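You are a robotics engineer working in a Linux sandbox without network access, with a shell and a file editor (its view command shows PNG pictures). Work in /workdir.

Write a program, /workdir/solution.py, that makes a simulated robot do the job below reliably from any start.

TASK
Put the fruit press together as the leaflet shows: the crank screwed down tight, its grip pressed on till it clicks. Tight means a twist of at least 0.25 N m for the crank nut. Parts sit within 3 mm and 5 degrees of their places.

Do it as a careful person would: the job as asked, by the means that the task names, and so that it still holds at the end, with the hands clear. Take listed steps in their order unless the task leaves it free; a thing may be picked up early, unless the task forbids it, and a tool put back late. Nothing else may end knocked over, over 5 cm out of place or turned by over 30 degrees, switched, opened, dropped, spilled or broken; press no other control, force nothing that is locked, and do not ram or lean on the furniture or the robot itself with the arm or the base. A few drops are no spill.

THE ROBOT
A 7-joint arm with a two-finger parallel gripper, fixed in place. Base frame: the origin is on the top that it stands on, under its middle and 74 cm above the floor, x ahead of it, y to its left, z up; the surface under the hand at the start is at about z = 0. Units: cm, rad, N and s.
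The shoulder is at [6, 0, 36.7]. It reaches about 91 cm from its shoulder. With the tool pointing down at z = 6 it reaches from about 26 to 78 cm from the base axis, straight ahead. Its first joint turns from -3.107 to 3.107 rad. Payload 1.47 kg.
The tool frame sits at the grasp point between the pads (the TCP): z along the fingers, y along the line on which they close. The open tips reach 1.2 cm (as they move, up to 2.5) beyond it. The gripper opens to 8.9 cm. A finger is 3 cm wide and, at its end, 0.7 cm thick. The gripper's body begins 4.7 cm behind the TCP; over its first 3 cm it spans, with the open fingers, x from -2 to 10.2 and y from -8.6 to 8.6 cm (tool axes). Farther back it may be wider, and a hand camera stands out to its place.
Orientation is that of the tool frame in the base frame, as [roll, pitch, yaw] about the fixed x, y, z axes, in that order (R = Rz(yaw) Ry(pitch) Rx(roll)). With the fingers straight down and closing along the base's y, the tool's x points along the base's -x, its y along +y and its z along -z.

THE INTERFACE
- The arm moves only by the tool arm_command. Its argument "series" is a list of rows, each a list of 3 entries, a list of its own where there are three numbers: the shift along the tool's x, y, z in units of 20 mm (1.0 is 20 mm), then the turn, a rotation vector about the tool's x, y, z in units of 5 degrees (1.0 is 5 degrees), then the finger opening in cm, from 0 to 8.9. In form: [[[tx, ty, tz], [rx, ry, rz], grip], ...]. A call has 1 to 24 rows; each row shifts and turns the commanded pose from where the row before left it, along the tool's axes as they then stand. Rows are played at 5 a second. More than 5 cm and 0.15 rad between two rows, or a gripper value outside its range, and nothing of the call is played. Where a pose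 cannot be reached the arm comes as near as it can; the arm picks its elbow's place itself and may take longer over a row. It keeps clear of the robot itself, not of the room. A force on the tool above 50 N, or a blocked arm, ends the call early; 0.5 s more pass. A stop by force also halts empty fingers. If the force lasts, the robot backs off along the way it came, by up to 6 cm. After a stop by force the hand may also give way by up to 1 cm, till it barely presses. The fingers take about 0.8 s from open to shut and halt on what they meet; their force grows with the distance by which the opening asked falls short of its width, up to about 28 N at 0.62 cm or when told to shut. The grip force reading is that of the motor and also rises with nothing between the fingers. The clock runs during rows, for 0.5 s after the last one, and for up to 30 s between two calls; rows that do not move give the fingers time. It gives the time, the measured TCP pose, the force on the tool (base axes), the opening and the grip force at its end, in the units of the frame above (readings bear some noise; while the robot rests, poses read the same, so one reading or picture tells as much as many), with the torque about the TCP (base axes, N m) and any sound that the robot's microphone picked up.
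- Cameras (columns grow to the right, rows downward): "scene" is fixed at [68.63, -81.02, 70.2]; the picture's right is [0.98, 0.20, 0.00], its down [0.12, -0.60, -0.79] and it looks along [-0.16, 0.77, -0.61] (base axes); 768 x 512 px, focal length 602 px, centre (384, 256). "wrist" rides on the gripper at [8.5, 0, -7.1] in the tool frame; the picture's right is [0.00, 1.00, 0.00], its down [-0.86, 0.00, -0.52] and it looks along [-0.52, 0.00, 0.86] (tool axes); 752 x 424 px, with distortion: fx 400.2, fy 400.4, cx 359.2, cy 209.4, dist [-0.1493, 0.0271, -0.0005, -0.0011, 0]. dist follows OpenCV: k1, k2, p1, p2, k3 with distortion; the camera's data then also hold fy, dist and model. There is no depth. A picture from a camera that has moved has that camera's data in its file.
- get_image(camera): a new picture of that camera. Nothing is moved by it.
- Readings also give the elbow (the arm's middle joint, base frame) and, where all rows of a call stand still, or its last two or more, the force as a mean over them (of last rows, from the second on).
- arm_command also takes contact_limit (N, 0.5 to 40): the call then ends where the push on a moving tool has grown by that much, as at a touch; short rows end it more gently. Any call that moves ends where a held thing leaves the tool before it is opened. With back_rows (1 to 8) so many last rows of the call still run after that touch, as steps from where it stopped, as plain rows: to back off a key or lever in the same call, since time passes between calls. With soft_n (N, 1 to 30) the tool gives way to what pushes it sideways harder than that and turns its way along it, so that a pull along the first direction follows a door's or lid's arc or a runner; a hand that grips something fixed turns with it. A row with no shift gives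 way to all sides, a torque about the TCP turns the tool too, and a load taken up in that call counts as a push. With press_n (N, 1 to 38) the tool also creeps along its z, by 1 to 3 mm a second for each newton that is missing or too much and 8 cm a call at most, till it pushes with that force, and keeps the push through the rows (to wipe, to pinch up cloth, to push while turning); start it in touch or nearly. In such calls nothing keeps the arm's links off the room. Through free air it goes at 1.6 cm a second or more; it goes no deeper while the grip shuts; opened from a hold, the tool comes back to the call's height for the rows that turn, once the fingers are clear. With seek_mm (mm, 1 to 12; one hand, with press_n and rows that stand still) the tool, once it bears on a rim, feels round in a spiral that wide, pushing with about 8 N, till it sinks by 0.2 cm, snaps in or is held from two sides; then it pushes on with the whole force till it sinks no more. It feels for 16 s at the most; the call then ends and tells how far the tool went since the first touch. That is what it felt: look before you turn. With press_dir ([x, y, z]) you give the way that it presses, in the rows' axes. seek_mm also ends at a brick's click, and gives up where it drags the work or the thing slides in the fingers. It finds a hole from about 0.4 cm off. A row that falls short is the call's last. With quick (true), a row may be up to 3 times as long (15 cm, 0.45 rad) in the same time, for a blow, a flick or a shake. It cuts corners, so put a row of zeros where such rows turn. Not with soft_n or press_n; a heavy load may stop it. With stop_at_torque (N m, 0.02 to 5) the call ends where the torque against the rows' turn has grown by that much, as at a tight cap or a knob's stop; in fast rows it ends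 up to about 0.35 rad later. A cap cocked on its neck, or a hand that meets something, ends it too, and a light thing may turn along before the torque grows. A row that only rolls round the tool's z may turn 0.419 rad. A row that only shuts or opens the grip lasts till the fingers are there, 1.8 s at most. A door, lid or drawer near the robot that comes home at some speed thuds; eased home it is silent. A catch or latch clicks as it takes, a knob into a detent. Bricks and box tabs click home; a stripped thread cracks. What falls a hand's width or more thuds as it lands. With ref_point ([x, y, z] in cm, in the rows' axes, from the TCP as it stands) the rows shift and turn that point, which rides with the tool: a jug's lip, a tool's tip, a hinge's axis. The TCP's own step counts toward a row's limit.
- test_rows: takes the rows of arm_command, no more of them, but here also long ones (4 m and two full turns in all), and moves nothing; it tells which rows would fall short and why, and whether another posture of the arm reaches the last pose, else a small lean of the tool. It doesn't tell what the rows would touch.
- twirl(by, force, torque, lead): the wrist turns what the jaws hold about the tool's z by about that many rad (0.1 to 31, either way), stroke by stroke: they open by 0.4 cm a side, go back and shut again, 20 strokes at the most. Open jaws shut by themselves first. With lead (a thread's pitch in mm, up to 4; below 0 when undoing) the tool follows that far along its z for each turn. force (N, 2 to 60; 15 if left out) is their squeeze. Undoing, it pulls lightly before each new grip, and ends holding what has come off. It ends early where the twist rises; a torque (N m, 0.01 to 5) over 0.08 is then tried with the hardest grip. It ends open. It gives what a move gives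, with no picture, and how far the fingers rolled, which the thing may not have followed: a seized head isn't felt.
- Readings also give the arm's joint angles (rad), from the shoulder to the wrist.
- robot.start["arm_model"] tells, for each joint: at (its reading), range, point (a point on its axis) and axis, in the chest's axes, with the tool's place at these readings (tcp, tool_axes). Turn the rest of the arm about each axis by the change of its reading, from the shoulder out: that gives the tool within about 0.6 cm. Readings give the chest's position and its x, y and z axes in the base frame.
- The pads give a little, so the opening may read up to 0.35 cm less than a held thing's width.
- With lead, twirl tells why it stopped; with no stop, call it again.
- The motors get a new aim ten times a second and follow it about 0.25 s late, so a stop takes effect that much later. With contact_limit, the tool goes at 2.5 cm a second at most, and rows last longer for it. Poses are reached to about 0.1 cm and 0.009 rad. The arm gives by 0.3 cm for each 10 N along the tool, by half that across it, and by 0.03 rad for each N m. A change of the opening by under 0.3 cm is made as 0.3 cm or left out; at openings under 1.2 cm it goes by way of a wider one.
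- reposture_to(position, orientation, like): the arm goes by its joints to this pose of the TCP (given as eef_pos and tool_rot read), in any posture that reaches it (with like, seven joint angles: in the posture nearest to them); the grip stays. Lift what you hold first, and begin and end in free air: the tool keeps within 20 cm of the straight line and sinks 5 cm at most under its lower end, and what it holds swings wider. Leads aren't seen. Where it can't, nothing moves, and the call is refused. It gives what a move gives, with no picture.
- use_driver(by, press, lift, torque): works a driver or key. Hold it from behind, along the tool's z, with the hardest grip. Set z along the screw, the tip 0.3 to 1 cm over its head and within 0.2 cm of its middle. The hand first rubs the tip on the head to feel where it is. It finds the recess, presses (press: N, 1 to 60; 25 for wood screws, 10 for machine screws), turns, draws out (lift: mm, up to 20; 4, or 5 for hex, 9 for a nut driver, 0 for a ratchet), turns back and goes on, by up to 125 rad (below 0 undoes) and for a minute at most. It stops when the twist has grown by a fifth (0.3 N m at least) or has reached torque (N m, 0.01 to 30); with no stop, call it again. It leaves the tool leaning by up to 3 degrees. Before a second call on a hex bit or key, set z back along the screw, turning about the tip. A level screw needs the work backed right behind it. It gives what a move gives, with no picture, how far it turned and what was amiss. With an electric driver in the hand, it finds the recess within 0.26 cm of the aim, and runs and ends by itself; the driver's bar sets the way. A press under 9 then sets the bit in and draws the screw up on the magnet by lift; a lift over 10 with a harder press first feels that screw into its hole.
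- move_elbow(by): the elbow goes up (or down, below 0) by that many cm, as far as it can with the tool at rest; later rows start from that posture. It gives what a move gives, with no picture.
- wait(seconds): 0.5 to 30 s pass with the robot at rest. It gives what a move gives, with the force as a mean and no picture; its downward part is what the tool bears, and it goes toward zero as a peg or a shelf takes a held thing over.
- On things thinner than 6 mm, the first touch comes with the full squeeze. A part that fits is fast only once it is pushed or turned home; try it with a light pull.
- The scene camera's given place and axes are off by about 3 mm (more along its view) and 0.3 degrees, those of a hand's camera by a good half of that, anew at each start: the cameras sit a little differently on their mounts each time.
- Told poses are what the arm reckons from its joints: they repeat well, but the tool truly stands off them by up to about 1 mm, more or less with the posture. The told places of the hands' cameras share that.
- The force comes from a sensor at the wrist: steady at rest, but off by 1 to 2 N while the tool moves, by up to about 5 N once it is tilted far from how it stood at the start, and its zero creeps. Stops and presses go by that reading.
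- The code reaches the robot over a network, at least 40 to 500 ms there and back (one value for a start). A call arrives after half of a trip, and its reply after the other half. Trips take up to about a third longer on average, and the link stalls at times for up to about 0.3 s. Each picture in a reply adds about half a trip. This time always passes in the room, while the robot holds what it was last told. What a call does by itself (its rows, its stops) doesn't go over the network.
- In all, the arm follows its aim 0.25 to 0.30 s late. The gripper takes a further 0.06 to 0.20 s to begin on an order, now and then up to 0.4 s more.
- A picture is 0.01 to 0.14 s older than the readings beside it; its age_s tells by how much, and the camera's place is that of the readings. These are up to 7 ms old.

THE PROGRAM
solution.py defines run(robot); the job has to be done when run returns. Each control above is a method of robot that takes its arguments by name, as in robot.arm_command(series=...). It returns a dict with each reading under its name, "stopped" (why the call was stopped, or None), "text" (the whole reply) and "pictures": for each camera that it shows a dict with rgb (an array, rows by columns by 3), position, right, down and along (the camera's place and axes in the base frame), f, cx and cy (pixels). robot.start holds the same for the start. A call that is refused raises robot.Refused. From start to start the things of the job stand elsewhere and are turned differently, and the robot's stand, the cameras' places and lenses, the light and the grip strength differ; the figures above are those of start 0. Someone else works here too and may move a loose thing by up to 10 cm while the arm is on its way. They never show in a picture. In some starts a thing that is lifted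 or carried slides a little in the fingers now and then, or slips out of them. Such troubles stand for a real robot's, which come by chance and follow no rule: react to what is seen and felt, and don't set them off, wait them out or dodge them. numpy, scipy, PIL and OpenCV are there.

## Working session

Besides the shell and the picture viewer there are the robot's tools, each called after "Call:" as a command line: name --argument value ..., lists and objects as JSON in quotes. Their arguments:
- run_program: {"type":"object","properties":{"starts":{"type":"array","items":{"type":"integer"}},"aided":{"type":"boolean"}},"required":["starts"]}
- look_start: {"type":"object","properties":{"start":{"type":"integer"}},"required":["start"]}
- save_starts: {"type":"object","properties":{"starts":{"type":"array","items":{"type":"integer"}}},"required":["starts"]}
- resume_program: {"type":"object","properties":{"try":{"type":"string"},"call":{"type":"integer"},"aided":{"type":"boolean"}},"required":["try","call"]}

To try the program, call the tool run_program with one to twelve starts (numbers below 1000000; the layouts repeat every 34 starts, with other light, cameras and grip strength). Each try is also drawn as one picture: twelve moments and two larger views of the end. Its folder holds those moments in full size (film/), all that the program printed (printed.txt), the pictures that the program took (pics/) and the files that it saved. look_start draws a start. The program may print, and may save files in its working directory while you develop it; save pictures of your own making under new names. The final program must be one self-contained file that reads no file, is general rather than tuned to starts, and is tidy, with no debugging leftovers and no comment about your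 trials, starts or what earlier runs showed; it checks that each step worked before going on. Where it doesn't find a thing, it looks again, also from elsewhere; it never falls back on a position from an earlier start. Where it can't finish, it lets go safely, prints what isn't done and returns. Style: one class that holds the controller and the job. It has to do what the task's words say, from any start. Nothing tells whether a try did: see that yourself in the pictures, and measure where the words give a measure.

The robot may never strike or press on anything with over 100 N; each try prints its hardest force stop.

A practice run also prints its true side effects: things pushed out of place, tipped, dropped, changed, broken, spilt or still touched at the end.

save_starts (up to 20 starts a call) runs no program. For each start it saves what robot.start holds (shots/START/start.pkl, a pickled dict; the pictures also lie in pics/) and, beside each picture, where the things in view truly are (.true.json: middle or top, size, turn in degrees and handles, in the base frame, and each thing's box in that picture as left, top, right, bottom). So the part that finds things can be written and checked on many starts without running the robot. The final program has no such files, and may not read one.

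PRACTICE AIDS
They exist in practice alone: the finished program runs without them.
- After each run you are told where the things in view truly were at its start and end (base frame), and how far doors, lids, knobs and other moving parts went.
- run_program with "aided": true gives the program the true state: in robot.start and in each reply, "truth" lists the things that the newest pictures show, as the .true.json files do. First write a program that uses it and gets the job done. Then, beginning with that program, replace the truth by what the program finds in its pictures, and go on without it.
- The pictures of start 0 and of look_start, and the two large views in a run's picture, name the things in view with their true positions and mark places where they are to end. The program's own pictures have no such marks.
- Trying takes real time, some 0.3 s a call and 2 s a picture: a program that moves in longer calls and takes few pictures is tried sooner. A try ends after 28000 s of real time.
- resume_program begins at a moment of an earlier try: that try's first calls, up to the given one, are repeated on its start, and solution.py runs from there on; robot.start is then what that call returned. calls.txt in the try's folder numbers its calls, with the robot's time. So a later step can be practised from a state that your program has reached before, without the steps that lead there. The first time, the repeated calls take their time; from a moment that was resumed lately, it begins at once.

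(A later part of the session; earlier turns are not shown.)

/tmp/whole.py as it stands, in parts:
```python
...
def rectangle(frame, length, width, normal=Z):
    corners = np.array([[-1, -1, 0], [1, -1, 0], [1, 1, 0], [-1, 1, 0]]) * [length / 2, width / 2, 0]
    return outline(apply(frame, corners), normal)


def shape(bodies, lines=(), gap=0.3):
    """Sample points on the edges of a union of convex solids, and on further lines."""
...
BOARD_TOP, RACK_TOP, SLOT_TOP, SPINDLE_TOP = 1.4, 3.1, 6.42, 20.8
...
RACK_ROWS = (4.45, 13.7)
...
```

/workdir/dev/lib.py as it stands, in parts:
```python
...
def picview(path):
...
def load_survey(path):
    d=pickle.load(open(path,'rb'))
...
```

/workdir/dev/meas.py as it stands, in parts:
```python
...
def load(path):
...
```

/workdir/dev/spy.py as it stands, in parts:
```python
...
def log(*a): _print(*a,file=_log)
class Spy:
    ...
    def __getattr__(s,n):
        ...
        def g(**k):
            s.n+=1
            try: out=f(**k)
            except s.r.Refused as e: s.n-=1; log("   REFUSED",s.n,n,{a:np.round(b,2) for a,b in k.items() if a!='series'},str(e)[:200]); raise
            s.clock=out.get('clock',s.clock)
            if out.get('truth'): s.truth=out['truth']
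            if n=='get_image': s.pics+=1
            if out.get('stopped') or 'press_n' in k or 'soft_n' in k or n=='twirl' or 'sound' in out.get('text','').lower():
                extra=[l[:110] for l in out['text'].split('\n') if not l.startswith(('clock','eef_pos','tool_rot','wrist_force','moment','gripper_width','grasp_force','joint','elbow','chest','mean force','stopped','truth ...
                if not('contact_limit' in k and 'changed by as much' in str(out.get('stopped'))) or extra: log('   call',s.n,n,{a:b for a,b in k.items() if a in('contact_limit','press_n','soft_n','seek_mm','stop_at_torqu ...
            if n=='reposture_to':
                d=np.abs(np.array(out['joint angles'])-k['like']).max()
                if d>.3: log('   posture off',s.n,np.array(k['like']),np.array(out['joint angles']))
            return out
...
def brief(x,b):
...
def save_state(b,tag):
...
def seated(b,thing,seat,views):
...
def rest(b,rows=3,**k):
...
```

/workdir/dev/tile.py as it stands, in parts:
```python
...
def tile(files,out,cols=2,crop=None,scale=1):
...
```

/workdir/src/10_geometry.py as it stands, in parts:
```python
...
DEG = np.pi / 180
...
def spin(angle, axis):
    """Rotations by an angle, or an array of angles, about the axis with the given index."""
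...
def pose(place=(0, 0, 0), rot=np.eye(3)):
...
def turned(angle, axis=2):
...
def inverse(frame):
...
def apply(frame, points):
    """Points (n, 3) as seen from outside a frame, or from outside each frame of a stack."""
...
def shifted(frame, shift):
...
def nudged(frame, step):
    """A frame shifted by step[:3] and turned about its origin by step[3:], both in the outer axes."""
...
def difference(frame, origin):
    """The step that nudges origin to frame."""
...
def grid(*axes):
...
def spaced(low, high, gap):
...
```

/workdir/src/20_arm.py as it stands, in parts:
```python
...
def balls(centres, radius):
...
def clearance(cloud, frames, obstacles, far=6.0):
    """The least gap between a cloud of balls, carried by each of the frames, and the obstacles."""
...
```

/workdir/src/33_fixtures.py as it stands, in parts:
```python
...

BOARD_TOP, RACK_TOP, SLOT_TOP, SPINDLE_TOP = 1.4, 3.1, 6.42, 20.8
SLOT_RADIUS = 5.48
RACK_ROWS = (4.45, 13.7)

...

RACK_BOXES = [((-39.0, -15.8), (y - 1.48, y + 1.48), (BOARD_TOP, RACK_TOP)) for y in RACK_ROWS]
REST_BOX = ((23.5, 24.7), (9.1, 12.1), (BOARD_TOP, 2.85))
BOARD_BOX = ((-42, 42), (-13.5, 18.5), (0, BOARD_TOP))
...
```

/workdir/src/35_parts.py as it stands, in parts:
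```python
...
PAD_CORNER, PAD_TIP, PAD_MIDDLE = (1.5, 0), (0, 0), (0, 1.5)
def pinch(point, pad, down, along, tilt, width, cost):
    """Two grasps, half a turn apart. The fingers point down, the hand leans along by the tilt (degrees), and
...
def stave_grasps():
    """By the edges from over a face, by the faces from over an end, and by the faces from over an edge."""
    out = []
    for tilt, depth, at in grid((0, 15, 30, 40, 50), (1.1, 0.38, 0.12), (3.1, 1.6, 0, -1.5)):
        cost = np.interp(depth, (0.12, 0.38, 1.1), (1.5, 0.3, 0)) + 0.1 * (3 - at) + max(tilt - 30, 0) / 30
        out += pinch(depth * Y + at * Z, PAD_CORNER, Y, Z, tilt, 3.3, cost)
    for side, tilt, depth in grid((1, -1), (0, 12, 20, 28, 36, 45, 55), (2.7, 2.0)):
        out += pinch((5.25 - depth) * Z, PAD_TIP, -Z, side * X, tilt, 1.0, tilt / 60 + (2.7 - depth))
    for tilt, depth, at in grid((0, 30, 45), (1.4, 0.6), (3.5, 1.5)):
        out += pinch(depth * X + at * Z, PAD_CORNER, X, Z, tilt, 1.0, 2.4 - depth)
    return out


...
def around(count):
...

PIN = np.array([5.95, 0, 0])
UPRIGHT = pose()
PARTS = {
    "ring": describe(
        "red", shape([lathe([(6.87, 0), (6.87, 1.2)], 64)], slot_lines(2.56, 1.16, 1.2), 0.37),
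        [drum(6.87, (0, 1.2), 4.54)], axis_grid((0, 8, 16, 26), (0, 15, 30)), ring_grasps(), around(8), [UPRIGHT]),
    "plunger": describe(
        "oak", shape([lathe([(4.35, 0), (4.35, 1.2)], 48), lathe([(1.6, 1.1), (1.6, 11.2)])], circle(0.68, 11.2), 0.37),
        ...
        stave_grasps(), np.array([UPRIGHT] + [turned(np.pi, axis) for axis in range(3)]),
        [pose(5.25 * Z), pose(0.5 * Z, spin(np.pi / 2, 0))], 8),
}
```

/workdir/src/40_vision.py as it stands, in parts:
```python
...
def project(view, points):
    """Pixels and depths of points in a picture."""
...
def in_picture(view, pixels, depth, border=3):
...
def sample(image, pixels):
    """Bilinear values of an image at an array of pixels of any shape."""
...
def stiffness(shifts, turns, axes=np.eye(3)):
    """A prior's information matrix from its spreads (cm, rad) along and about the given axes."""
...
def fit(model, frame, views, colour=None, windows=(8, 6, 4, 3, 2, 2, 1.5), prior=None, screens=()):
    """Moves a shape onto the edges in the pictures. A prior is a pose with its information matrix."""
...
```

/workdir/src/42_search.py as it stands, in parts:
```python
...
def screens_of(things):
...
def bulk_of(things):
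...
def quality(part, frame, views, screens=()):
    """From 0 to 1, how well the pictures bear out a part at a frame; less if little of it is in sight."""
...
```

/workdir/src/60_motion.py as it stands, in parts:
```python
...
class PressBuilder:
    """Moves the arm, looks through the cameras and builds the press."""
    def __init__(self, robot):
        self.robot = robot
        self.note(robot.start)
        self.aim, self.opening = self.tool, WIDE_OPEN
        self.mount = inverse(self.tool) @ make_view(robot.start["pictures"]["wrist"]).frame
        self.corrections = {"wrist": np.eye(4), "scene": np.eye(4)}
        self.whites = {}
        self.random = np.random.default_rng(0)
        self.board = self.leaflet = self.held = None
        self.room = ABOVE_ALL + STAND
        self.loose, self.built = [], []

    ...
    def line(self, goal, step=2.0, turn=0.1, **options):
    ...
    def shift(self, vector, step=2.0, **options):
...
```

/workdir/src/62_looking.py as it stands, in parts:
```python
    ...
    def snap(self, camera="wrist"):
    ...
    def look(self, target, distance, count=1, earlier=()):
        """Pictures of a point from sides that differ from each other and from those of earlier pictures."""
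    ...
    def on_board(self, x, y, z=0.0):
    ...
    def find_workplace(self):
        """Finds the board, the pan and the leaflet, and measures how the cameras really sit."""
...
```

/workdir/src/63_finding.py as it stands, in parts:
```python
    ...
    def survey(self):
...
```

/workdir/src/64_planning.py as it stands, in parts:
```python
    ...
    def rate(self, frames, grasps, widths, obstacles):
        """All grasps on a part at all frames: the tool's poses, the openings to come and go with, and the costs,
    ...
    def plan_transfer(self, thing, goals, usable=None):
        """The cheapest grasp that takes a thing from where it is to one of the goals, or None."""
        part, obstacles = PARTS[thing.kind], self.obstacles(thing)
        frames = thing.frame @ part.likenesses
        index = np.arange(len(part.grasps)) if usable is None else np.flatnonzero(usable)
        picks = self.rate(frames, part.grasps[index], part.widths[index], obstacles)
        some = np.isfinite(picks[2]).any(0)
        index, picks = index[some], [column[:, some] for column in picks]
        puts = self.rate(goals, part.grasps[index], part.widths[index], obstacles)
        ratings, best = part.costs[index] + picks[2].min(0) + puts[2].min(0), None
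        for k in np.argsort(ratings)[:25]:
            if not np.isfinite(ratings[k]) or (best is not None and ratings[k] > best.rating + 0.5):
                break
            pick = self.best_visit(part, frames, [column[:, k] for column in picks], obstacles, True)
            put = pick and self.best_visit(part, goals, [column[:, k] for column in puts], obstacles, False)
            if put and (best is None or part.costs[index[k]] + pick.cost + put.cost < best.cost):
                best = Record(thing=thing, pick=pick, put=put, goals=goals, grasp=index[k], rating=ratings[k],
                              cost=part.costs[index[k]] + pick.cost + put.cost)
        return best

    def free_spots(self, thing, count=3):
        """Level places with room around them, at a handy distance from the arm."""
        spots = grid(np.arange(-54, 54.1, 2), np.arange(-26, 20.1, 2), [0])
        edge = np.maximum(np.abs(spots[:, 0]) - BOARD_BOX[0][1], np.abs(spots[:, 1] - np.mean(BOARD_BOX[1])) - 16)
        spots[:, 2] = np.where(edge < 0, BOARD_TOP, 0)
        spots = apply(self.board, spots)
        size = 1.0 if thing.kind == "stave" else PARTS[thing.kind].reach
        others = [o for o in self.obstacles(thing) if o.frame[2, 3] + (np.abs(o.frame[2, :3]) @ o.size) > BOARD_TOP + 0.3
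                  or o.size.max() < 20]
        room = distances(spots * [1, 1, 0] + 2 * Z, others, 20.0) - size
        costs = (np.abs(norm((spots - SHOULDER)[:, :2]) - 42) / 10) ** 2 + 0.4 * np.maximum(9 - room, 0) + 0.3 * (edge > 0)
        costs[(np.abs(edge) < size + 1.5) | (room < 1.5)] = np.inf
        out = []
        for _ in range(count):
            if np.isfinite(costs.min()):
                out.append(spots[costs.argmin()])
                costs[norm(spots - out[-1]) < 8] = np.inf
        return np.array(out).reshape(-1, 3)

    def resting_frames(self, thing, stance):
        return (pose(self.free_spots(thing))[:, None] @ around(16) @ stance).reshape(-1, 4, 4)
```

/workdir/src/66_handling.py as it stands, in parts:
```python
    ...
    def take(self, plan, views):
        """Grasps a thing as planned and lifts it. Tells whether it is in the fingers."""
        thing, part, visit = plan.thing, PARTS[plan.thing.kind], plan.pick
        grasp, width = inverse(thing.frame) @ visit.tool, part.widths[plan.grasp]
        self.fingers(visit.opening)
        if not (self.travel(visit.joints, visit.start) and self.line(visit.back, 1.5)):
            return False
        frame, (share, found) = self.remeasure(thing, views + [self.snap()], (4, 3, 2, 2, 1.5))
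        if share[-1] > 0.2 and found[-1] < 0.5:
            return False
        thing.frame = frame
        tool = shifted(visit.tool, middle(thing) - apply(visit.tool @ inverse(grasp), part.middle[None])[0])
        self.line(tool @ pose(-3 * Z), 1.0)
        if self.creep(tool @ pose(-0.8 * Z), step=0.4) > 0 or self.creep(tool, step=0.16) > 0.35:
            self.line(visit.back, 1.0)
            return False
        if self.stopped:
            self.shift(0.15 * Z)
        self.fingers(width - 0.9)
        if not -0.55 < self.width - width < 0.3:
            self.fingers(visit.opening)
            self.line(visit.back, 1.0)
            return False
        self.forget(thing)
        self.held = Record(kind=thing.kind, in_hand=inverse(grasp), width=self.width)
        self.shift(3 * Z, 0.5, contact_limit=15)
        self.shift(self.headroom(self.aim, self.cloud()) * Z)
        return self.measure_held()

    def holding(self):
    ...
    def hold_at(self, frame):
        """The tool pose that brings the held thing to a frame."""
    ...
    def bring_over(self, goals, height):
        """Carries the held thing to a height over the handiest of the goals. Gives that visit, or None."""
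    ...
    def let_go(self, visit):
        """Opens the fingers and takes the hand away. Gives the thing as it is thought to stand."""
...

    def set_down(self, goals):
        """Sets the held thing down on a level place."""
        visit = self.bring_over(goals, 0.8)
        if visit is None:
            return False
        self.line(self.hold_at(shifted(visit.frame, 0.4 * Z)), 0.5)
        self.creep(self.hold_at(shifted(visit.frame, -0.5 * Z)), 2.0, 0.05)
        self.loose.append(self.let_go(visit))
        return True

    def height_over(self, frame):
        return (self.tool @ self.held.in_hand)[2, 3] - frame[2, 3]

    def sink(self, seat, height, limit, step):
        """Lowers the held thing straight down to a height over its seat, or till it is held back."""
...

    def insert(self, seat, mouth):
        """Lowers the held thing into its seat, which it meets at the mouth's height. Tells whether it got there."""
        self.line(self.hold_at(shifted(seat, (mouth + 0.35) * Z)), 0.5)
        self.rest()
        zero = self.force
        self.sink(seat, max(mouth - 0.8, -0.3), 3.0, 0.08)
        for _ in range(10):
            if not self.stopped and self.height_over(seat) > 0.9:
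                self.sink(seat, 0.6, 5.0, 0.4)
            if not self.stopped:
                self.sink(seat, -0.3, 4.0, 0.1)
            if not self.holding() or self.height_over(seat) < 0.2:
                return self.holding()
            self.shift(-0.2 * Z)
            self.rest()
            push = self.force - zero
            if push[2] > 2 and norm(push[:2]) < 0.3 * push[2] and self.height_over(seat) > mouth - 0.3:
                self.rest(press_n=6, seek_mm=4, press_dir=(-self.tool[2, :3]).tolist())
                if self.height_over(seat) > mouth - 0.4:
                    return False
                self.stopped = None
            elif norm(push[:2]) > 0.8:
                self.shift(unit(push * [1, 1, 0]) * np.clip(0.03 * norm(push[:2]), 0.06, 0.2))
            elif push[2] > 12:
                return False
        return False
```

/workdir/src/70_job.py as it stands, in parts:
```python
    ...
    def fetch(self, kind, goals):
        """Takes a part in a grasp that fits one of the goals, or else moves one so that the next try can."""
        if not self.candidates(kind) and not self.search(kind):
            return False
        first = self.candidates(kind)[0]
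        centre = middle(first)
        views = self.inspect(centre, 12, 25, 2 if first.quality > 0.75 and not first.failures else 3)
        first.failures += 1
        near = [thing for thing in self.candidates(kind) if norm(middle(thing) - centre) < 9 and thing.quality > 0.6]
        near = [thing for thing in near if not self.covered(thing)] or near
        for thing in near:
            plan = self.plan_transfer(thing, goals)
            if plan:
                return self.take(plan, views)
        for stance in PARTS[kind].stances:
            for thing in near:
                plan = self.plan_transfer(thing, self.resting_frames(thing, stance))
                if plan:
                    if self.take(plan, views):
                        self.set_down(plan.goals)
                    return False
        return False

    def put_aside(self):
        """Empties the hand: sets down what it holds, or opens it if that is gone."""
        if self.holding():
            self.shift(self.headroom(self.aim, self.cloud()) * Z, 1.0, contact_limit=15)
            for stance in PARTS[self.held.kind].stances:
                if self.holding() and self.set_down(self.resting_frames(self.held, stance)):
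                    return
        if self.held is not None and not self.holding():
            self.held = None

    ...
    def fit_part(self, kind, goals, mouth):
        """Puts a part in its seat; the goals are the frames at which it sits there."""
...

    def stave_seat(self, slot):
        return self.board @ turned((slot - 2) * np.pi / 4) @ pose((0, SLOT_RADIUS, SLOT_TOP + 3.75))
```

```bash
cd /workdir && ls -l --time-style=full-iso runs/013_start1 | awk '{print $7,$9}' | cut -c1-8,19- ; sed 's/  */ /g; s/\[calls/[c/' runs/013_start1/log.txt | tail -n +120 | grep -v -E "posture off|rest at|sink\(|measure_held|let_go|bring_over" | cut -c1-150 | uniq -f3 | head -90
```

```text
 
00:00:00 calls.txt
04:18:45 film
00:00:00 film.png
04:18:09 log.txt
04:18:09 pics
03:43:22 printed.txt
03:43:22 solution.py
03:45:51 state_k0_93.pkl
03:53:19 state_k1_236.pkl
03:54:47 state_k2_270.pkl
03:56:25 state_k3_313.pkl
03:58:36 state_k4_359.pkl
04:06:04 state_k5_590.pkl
04:16:09 state_k6_843.pkl
03:44:45 state_survey_57.pkl
 plan_transfer(stave[-35.88 7.84 1.94] t90 q0.93, arr) -> None [c 322-321 pic 53 cpu 0] 
 put_aside() -> None [c 322-321 pic 53 cpu 0] 
 inspect([13.41 29.83 1.97], 12, 25, 2) -> [2] [c 322-327 pic 55 cpu 0] 
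 plan_transfer(stave[-41.6 0.56 1.98] t90 q0.93, arr) -> plan(stave g71 w3.3 c5.1 tilt 30/60 open 5.5/5.5) [c 328-327 pic 55 cpu 0] 
 take(plan(stave g71 w3.3 c5.1 tilt 30/60 open 5.5/5.5), [2]) -> True [c 328-342 pic 57 cpu 0] 
 call 355 arm_command {'press_n': 6, 'seek_mm': 4} F [-0.3 0.1 -0.1] M [-0.06 -0.06 -0.02] w 3.32 | stopped in row 3: it sank and bears again, or is h
 insert(arr, 1.50) -> True [c 350-356 pic 59 cpu 0] at [-5.06 0.13 10.16] F [0.1 0.5 0. ]
 seated True 1 [ 0.02 -0.21 -0.11] [ 1.66 -0.04 0.29] q0.86
fit_part(stave, arr, 1.50) -> True [c 314-359 pic 60 cpu 2] 
 inspect([38.22 14.1 1.88], 12, 25, 2) -> [2] [c 360-366 pic 62 cpu 0] 
 plan_transfer(stave[-12.89 7.05 1.9 ] t90 q0.90, arr) -> None [c 367-366 pic 62 cpu 1] 
 plan_transfer(stave[-12.89 7.05 1.9 ] t90 q0.90, arr) -> plan(stave g60 w3.3 c3.2 tilt 30/60 open 5.5/5.5) [c 367-366 pic 62 cpu 3] 
 take(plan(stave g60 w3.3 c3.2 tilt 30/60 open 5.5/5.5), [2]) -> True [c 367-378 pic 64 cpu 0] 
 set_down(arr) -> False [c 379-378 pic 64 cpu 0] 
 set_down(arr) -> False [c 380-379 pic 64 cpu 0] 
 set_down(arr) -> True [c 380-388 pic 66 cpu 1] 
 put_aside() -> None [c 379-388 pic 66 cpu 1] 
 inspect([ 8.47 42.48 0.45], 12, 25, 2) -> [2] [c 389-395 pic 68 cpu 0] 
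 plan_transfer(stave[-54.18 5.8 0.46] t90 q0.91, arr) -> None [c 396-395 pic 68 cpu 1] 
 plan_transfer(stave[-54.18 5.8 0.46] t90 q0.91, arr) -> plan(stave g56 w3.3 c2.9 tilt 30/60 open 5.5/5.5) [c 396-395 pic 68 cpu 4] 
 take(plan(stave g56 w3.3 c2.9 tilt 30/60 open 5.5/5.5), [2]) -> True [c 396-408 pic 70 cpu 0] 
 set_down(arr) -> False [c 409-408 pic 70 cpu 0] 
 set_down(arr) -> False [c 410-409 pic 70 cpu 0] 
 set_down(arr) -> True [c 410-418 pic 72 cpu 0] 
 put_aside() -> None [c 409-418 pic 72 cpu 0] 
 inspect([ 8.56 42.45 0.48], 12, 25, 2) -> [2] [c 419-425 pic 74 cpu 0] 
 plan_transfer(stave[-54.06 5.92 0.48] t90 q0.89, arr) -> None [c 426-425 pic 74 cpu 1] 
 plan_transfer(stave[-54.06 5.92 0.48] t90 q0.89, arr) -> plan(stave g57 w3.3 c2.9 tilt 30/60 open 5.5/5.5) [c 426-425 pic 74 cpu 4] 
 take(plan(stave g57 w3.3 c2.9 tilt 30/60 open 5.5/5.5), [2]) -> True [c 426-437 pic 76 cpu 0] 
 set_down(arr) -> False [c 438-437 pic 76 cpu 0] 
 set_down(arr) -> False [c 439-438 pic 76 cpu 0] 
 set_down(arr) -> True [c 439-449 pic 78 cpu 0] 
 put_aside() -> None [c 438-449 pic 78 cpu 0] 
 inspect([ 8.53 42.48 0.55], 12, 25, 2) -> [2] [c 450-456 pic 80 cpu 0] 
 plan_transfer(stave[-53.95 5.98 0.52] t90 q0.74, arr) -> None [c 457-456 pic 80 cpu 1] 
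 plan_transfer(stave[-53.95 5.98 0.52] t90 q0.74, arr) -> plan(stave g57 w3.3 c2.9 tilt 30/60 open 5.5/5.5) [c 457-456 pic 80 cpu 3] 
 take(plan(stave g57 w3.3 c2.9 tilt 30/60 open 5.5/5.5), [2]) -> True [c 457-468 pic 82 cpu 0] 
 set_down(arr) -> False [c 469-468 pic 82 cpu 0] 
 set_down(arr) -> False [c 470-469 pic 82 cpu 0] 
 set_down(arr) -> True [c 470-478 pic 84 cpu 0] 
 put_aside() -> None [c 469-478 pic 84 cpu 0] 
 inspect([ 8.49 42.47 0.59], 12, 25, 2) -> [2] [c 479-486 pic 86 cpu 0] 
 plan_transfer(stave[-53.96 5.89 0.49] t90 q0.75, arr) -> None [c 487-486 pic 86 cpu 1] 
 plan_transfer(stave[-53.96 5.89 0.49] t90 q0.75, arr) -> plan(stave g57 w3.3 c3.0 tilt 30/60 open 5.5/5.5) [c 487-486 pic 86 cpu 4] 
 take(plan(stave g57 w3.3 c3.0 tilt 30/60 open 5.5/5.5), [2]) -> True [c 487-498 pic 88 cpu 0] 
 set_down(arr) -> False [c 499-498 pic 88 cpu 0] 
 set_down(arr) -> False [c 500-499 pic 88 cpu 0] 
 set_down(arr) -> True [c 500-508 pic 90 cpu 0] 
 put_aside() -> None [c 499-508 pic 90 cpu 0] 
 inspect([ 8.49 42.52 0.54], 12, 25, 2) -> [2] [c 509-515 pic 92 cpu 0] 
 plan_transfer(stave[-54.08 5.94 0.5 ] t90 q0.74, arr) -> None [c 516-515 pic 92 cpu 1] 
 plan_transfer(stave[-54.08 5.94 0.5 ] t90 q0.74, arr) -> plan(stave g57 w3.3 c2.9 tilt 30/60 open 5.5/5.5) [c 516-515 pic 92 cpu 4] 
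 take(plan(stave g57 w3.3 c2.9 tilt 30/60 open 5.5/5.5), [2]) -> True [c 516-527 pic 94 cpu 0] 
 set_down(arr) -> False [c 528-527 pic 94 cpu 0] 
 set_down(arr) -> False [c 529-528 pic 94 cpu 0] 
 set_down(arr) -> True [c 529-537 pic 96 cpu 0] 
 put_aside() -> None [c 528-537 pic 96 cpu 0] 
 inspect([ 8.48 42.48 0.55], 12, 25, 2) -> [2] [c 538-544 pic 98 cpu 0] 
 plan_transfer(stave[-54.04 5.92 0.51] t90 q0.74, arr) -> None [c 545-544 pic 98 cpu 1] 
 plan_transfer(stave[-54.04 5.92 0.51] t90 q0.74, arr) -> plan(stave g57 w3.3 c3.0 tilt 30/60 open 5.5/5.5) [c 545-544 pic 98 cpu 3] 
 take(plan(stave g57 w3.3 c3.0 tilt 30/60 open 5.5/5.5), [2]) -> False [c 545-549 pic 99 cpu 0] 
 put_aside() -> None [c 550-549 pic 99 cpu 0] 
 inspect([19.81 38.63 5.3 ], 12, 25, 3) -> [3] [c 550-561 pic 102 cpu 0] 
 plan_transfer(stave[-35.86 7.86 1.93] t90 q0.92, arr) -> None [c 562-561 pic 102 cpu 0] 
 plan_transfer(stave[-43.25 11.38 5.28] t0 q0.88, arr) -> plan(stave g128 w1.0 c1.5 tilt 20/20 open 3.2/3.2) [c 562-561 pic 102 cpu 1] 
 take(plan(stave g128 w1.0 c1.5 tilt 20/20 open 3.2/3.2), [3]) -> True [c 562-573 pic 104 cpu 0] 
 insert(arr, 1.50) -> True [c 581-587 pic 106 cpu 0] at [-3.77 -3.85 10.09] F [-2.2 -0.1 3. ]
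 seated True 1 [-0.04 0.01 -0.02] [ 0.05 0.64 -0.37] q0.97
fit_part(stave, arr, 1.50) -> True [c 360-590 pic 107 cpu 37] 
 inspect([22.6 30.93 1.93], 12, 25, 3) -> [3] [c 591-601 pic 110 cpu 0] 
 plan_transfer(stave[-35.89 7.82 1.95] t90 q0.89, arr) -> None [c 602-601 pic 110 cpu 0] 
 put_aside() -> None [c 602-601 pic 110 cpu 0] 
 inspect([ 8.39 42.44 0.5 ], 12, 25, 3) -> [3] [c 602-612 pic 113 cpu 1] 
 plan_transfer(stave[-50.64 1.42 0.53] t90 q0.95, arr) -> plan(stave g33 w3.3 c3.8 tilt 15/75 open 5.5/5.5) [c 613-612 pic 113 cpu 1] 
 take(plan(stave g33 w3.3 c3.8 tilt 15/75 open 5.5/5.5), [3]) -> True [c 613-625 pic 115 cpu 0] 
 set_down(arr) -> False [c 636-635 pic 117 cpu 0] 
 set_down(arr) -> True [c 636-645 pic 119 cpu 0] 
 put_aside() -> None [c 635-645 pic 119 cpu 0] 
 inspect([ 38.15 -26.9 0.45], 12, 25, 2) -> [2] [c 646-652 pic 121 cpu 0] 
 plan_transfer(stave[ 15.96 -21.92 0.54] t90 q0.91, arr) -> plan(stave g33 w3.3 c3.5 tilt 15/75 open 5.5/5.5) [c 653-652 pic 121 cpu 1] 
 take(plan(stave g33 w3.3 c3.5 tilt 15/75 open 5.5/5.5), [2]) -> True [c 653-664 pic 123 cpu 0] 
 call 676 arm_command {'press_n': 6, 'seek_mm': 4} F [-1.1 0. -0.8] M [ 0.07 -0.06 -0.22] w 3.32 | stopped in row 3: it sank and bears again, or is he
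 insert(arr, 1.50) -> False [c 671-710 pic 125 cpu 0] at [-0.05 -5.54 10.42] F [-0.8 0.3 6.4]
 set_down(arr) -> False [c 712-711 pic 125 cpu 0] 
 set_down(arr) -> True [c 712-722 pic 127 cpu 0] 
 put_aside() -> None [c 711-722 pic 127 cpu 0] 
 inspect([ 38.09 -26.99 0.36], 12, 25, 2) -> [2] [c 723-729 pic 129 cpu 0] 
 plan_transfer(stave[ 16.31 -22.12 0.56] t90 q0.92, arr) -> plan(stave g33 w3.3 c3.4 tilt 15/75 open 5.5/5.5) [c 730-729 pic 129 cpu 1] 
 take(plan(stave g33 w3.3 c3.4 tilt 15/75 open 5.5/5.5), [2]) -> True [c 730-742 pic 131 cpu 0] 
 set_down(arr) -> False [c 751-750 pic 133 cpu 0] 
```

```bash
cd /workdir/dev && ls ../runs/013_start1/pics | tail -4; cat > t10.py <<'EOF'
from lib import *
S=pickle.load(open('../runs/013_start1/state_k6_843.pkl','rb')); B=S['board']; C=S['corrections']['wrist']
fs=sorted(glob.glob('../runs/013_start1/pics/*wrist.png'))[-22:]
sc=[]
for f in fs:
    v=picview(f); v.frame=v.frame@C
    p,d=project(v,apply(B,grid(spaced(-39,-16,4),RACK_ROWS,[3.1]))); sc.append((in_picture(v,p,d,20).mean()*-v.frame[2,2],f,v))
sc.sort(key=lambda t:-t[0]); ims=[]
for _,f,v in sc[:4:2]:
    g=grid(np.arange(17,1,-.025),np.arange(-41,-14,.025)); P=np.column_stack([g[:,1],g[:,0],0*g[:,0]+RACK_TOP])
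    im=sample(v.rgb,project(v,apply(B,P))[0]).reshape(640,-1,3)[:,:,::-1].copy(); im=(255*(im/255.)**.7).astype(np.uint8)
    for u in range(-40,-14,2): cv2.line(im,(int((u+41)*40),300),(int((u+41)*40),320),(0,0,255),1); cv2.putText(im,str(u),(int((u+41)*40)-14,335),0,.45,(0,0,255))
    ims.append(im); print(f,apply(inverse(B),v.frame[None,:3,3]))
tile(ims,'a.png',1)
EOF
python3 t10.py
```

```text
996_wrist.json
996_wrist.png
998_wrist.json
998_wrist.png
../runs/013_start1/pics/969_wrist.png [[-43.78   15.507  32.324]]
../runs/013_start1/pics/988_wrist.png [[-43.802  15.515  32.334]]
```

View /workdir/dev/a.png

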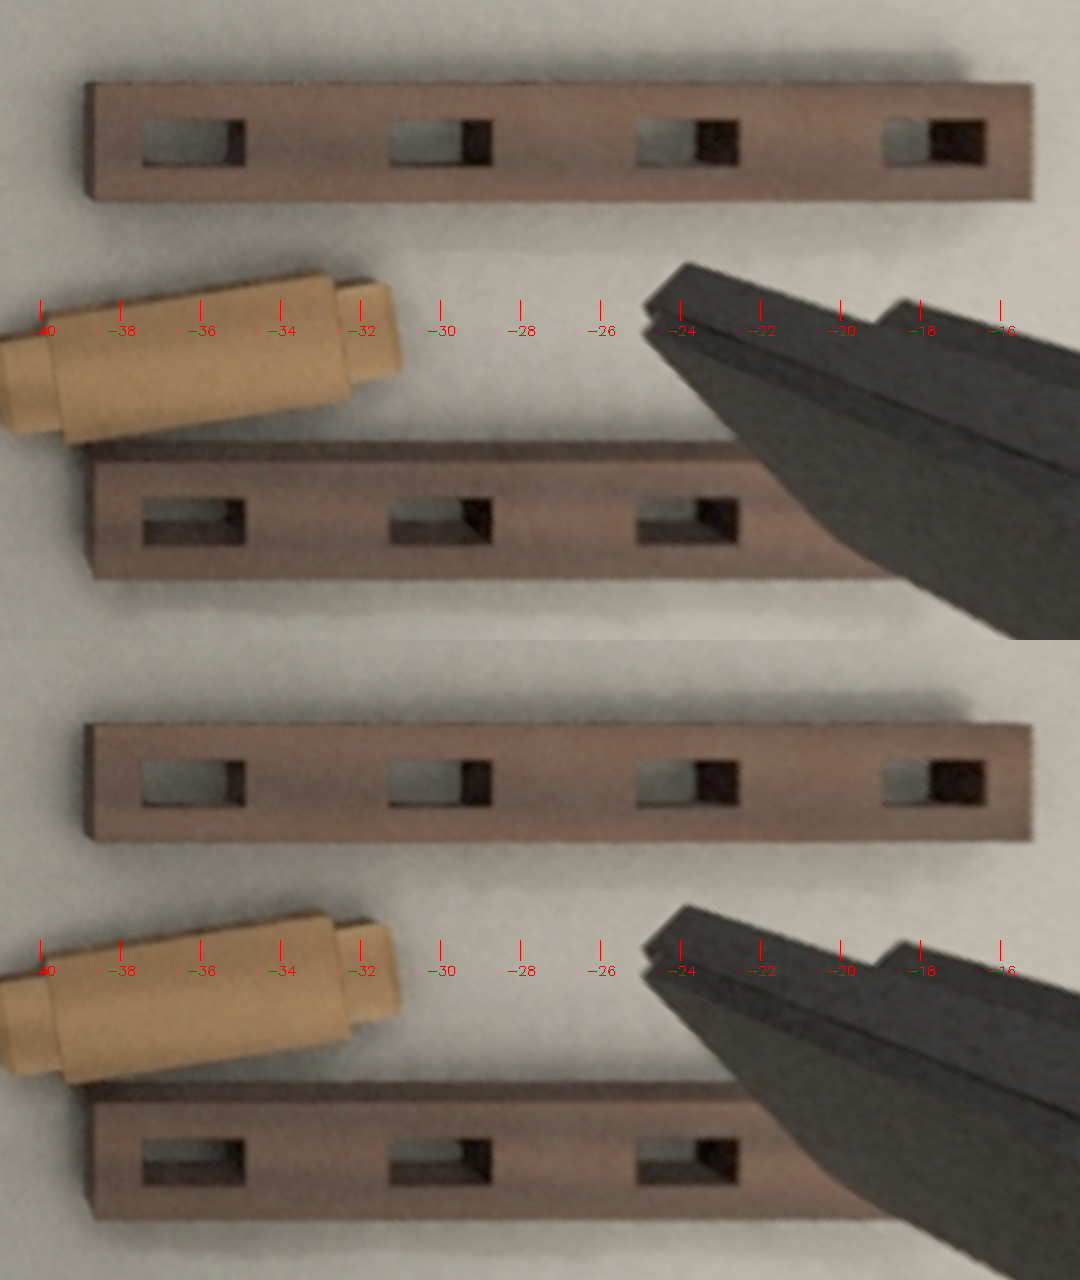

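```bash
cd /workdir/dev && cat > t11.py <<'EOF'
from lib import *
def rack(L=23.4,W=2.96,pitch=6.17,sl=2.6,sw=1.18):
    return shape([grid((-L/2,L/2),(-W/2,W/2),(-1.7,0))],sum((rectangle(pose(((k-1.5)*pitch,0,0)),sl,sw) for k in range(4)),[]),0.25)
R=rack()
for s in (0,1,3,4,5,9,10,12,17):
    D=load_survey(f'data/s{s}.pkl'); B=D['board']; vs=D['views'][3:7]; F=pickle.load(open(f'data/found{s}.pkl','rb')); o=''
    for y in (4.0,13.45):
        f=fit(R,B@pose((-26.9,y,3.1)),vs,None,(8,6,4,3,2,2,1.5),(B@pose((-26.9,y,3.1)),stiffness(1,np.array([.003,.003,.05]))),screens_of(F))
        d=difference(inverse(B)@f,np.eye(4)); o+=' %s yaw %.2f q%.2f |'%(d[:3].round(2),d[5]/DEG,quality(Record(shape=R,colour=None),f,vs,screens_of(F)))
    print(s,o)
EOF
python3 t11.py
```

```text
0  [-26.94   3.96   3.17] yaw -0.16 q0.91 | [-26.9   13.44   3.17] yaw -0.17 q0.94 |
1  [-26.93   4.     3.12] yaw 0.05 q0.93 | [-26.92  13.49   3.14] yaw 0.05 q0.94 |
3  [-26.87   4.     3.21] yaw 0.02 q0.96 | [-26.86  13.47   3.23] yaw 0.05 q0.96 |
4  [-26.9    4.03   3.1 ] yaw -0.23 q0.95 | [-26.87  13.53   3.08] yaw -0.17 q0.94 |
5  [-26.84   4.03   3.17] yaw 0.02 q0.94 | [-26.81  13.51   3.13] yaw -0.03 q0.95 |
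9  [-26.83   4.01   3.21] yaw -0.07 q0.97 | [-26.8   13.49   3.19] yaw -0.07 q0.94 |
10  [-26.83   3.93   3.18] yaw 0.14 q0.94 | [-26.84  13.38   3.14] yaw 0.08 q0.89 |
12  [-26.93   4.07   3.2 ] yaw 0.06 q0.95 | [-26.87  13.54   3.23] yaw 0.04 q0.93 |
17  [-26.93   3.99   3.18] yaw 0.09 q0.97 | [-26.93  13.47   3.22] yaw 0.07 q0.97 |
```

```bash
cd /workdir && python3 - <<'EOF'
p='src/33_fixtures.py'; s=open(p).read()
s=s.replace("1.4, 3.1, 6.42, 20.8","1.4, 3.18, 6.42, 20.8").replace("RACK_ROWS = (4.45, 13.7)","RACK_ROWS = (4.0, 13.48)").replace("((-39.0, -15.8), (y","((-38.58, -15.18), (y")
s=s.replace('''REST_BOX =''','''RACK_SLOTS = pose(grid(-26.88 + 6.17 * (np.arange(4) - 1.5), RACK_ROWS, [RACK_TOP]))
PAN_SLOTS = turned((np.arange(8) - 2) * np.pi / 4) @ pose((0, SLOT_RADIUS, SLOT_TOP))
REST_BOX =''')
open(p,'w').write(s)
p='src/35_parts.py'; s=open(p).read()
s=s.replace("[pose(5.25 * Z), pose(0.5 * Z, spin(np.pi / 2, 0))], 8)","[pose(0.5 * Z, spin(np.pi / 2, 0))], 8)")
s=s.replace('''    for side, tilt, depth in grid((1, -1), (0, 12''','''    for tilt in (15, 30, 40, 50):
        out += pinch(0.38 * Y + 4.05 * Z, PAD_CORNER, Y, Z, tilt, 2.4, 2.5 + max(tilt - 30, 0) / 30)
    for side, tilt, depth in grid((1, -1), (0, 12''')
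s=s.replace('''PIN = np.array''','''TENON, STAVE_BODY = 1.5, 7.5
PIN = np.array''')
open(p,'w').write(s)

p='src/64_planning.py'; s=open(p).read()
s=s.replace('''size = 1.0 if thing.kind == "stave" else PARTS[thing.kind].reach''','''size = PARTS[thing.kind].reach''')
a=s.index("    def resting_frames")
s=s[:a]+'''    def stave_goals(self, slots):
        """The frames of a stave that stands in any of the slots."""
        return (self.board @ slots[:, None] @ pose(STAVE_BODY / 2 * Z) @ PARTS["stave"].likenesses).reshape(-1, 4, 4)

    def resting_places(self, thing):
        """Where a thing can be put for a new grasp, the best first: frames, and how deep it sinks in there."""
        part = PARTS[thing.kind]
        if thing.kind == "stave":
            goals = self.stave_goals(np.concatenate([RACK_SLOTS, PAN_SLOTS]))
            others = bulk_of(other for other in self.loose + self.built if other is not thing)
            yield goals[clearance(balls(np.vstack([part.skin, part.core]), 0), goals, others) > 0.3], TENON
        spots = pose(self.free_spots(thing))
        for stance in part.stances:
            yield (spots[:, None] @ around(16) @ stance).reshape(-1, 4, 4), 0.0

'''
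s=s.replace('''        puts = self.rate(goals''','''        if not len(index) or not len(goals):
            return None
        puts = self.rate(goals''')
open(p,'w').write(s)

p='src/66_handling.py'; s=open(p).read()
s=s.replace('''        grasp, width = inverse(thing.frame) @ visit.tool, part.widths[plan.grasp]
''','''        thing.frame, grasp, width = visit.frame, part.grasps[plan.grasp], part.widths[plan.grasp]
''')
a=s.index("    def set_down(self"); b=s.index("    def height_over")
s=s[:a]+'''    def set_down(self, goals, mouth):
        """Sets the held thing down at one of the goals, to be taken again later."""
        visit = self.bring_over(goals, mouth + 0.8)
        if visit is None or (mouth and not self.insert(visit.frame, mouth)):
            return False
        if not mouth:
            self.sink(visit.frame, -0.6, 2.5, 0.08)
        self.loose.append(self.let_go(visit))
        return True

'''+s[b:]
a=s.index("    def insert(self")
s=s[:a]+'''    def give_way(self, force, moment):
        """Presses on a little, then shifts and turns the held thing the way its seat pushes it.
        Force and moment are the readings without that push."""
        self.shift(-0.2 * Z)
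        self.rest()
        frame = self.aim @ self.held.in_hand
        points = apply(frame, PARTS[self.held.kind].skin)
        foot = pose(np.append(frame[:2, 3], points[:, 2].min()))
        push = self.force - force
        twist = self.moment - moment - np.cross(foot[:3, 3] - self.tool[:3, 3], push) / 100
        step = np.concatenate([np.clip(0.04 * push, -0.15, 0.15) * [1, 1, 0] + 0.2 * Z, np.clip(0.08 * twist, -0.025, 0.025)])
        self.line(nudged(foot, step) @ inverse(foot) @ self.aim)

    def insert(self, seat, mouth):
        """Lowers the held thing into its seat, which it meets at the mouth's height. Tells whether it got there."""
        self.line(self.hold_at(shifted(seat, (mouth + 0.35) * Z)), 0.5)
        self.rest()
        force, moment, sought = self.force, self.moment, False
        self.sink(seat, max(mouth - 0.8, -0.3), 3.0, 0.1)
        for attempt in range(7):
            if self.height_over(seat) > 1.2 and not self.stopped:
                self.sink(seat, 0.8, 7.0, 0.4)
            if self.height_over(seat) > 0.15:
                self.sink(seat, max(self.height_over(seat) - 1.3, -0.35), 7.0 + attempt, 0.12)
            height = self.height_over(seat)
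            if not self.holding() or height < 0.15 + 0.04 * attempt:
                return self.holding()
            if self.stopped and height > mouth - 0.3:
                if sought:
                    return False
                self.rest(press_n=6, seek_mm=4, press_dir=(-self.tool[2, :3]).tolist())
                sought = True
            elif self.stopped:
                self.give_way(force, moment)
        return False

'''
open(p,'w').write(s)

p='src/70_job.py'; s=open(p).read()
a=s.index("        for stance in PARTS[kind].stances:"); b=s.index("    def put_aside")
s=s[:a]+'''        for thing in near:
            for places, mouth in self.resting_places(thing):
                plan = self.plan_transfer(thing, places)
                if plan:
                    if self.take(plan, views):
                        self.set_down(places, mouth)
                    return False
        return False

'''+s[b:]
s=s.replace('''            for stance in PARTS[self.held.kind].stances:
                if self.holding() and self.set_down(self.resting_frames(self.held, stance)):
                    return
''','''            for places, mouth in self.resting_places(self.held):
                if self.holding() and len(places) and self.set_down(places, mouth):
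                    return
''')
s=s[:s.index("    def stave_seat")]
open(p,'w').write(s)
p='dev/spy.py'; s=open(p).read()
s=s.replace("if d>.3: log('   posture off'","if d>.3 and abs(k['like'][1])>.1: log('   posture off'")
open(p,'w').write(s)
EOF
cat > dev/e1.py <<'EOF'
def run(robot):
    S=int(os.getcwd().split('start')[-1])
    b=PressBuilder(Spy(robot)); b.find_workplace(); b.survey()
    for x in b.loose: log(brief(x,b))
    save_state(b,'survey')
    if S%2==0:
        for k in range(8):
            for _ in range(1):
                if not b.fit_part('stave',b.stave_goals(PAN_SLOTS[k:k+1]),1.5): return
            save_state(b,'k%d'%k)
        b.fit_part('ring',b.board@pose((0,0,13.92))@around(8),1.5); save_state(b,'ring')
    else:
        z=4.0
        for kind,h in (('plunger',11.2),('spacer',3),('washer',.8),('nut',2.5)):
            goals=b.board@pose((0,0,z))@around(24); mouth=SPINDLE_TOP-z
            for _ in range(3):
                if b.holding() or b.fetch(kind,goals): break
            if not b.holding(): return
            v=b.bring_over(goals,mouth+.8)
            if v is None: return
            save_state(b,'over_'+kind)
            b.insert(v.frame,mouth)
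            if kind=='nut': save_state(b,'nut_on'); b.snap(); b.snap('scene'); return
            y=b.let_go(v); vs=b.look(b.on_board(0,0,z+h),25,2); b.seated(y,y.frame,vs); b.built.append(y); z=y.frame[2,3]+h; log('TOP',kind,z,brief(y,b)); save_state(b,kind)
EOF
sed -i 's/for _ in range(10):\n            if self.holding() or/XX/' src/70_job.py; python3 - <<'EOF'
p='/workdir/src/70_job.py'; s=open(p).read()
s=s.replace("for _ in range(10):","for _ in range(5):"); open(p,'w').write(s)
EOF
./build.sh spy.py e1.py
```

```text
1788 solution.py
```

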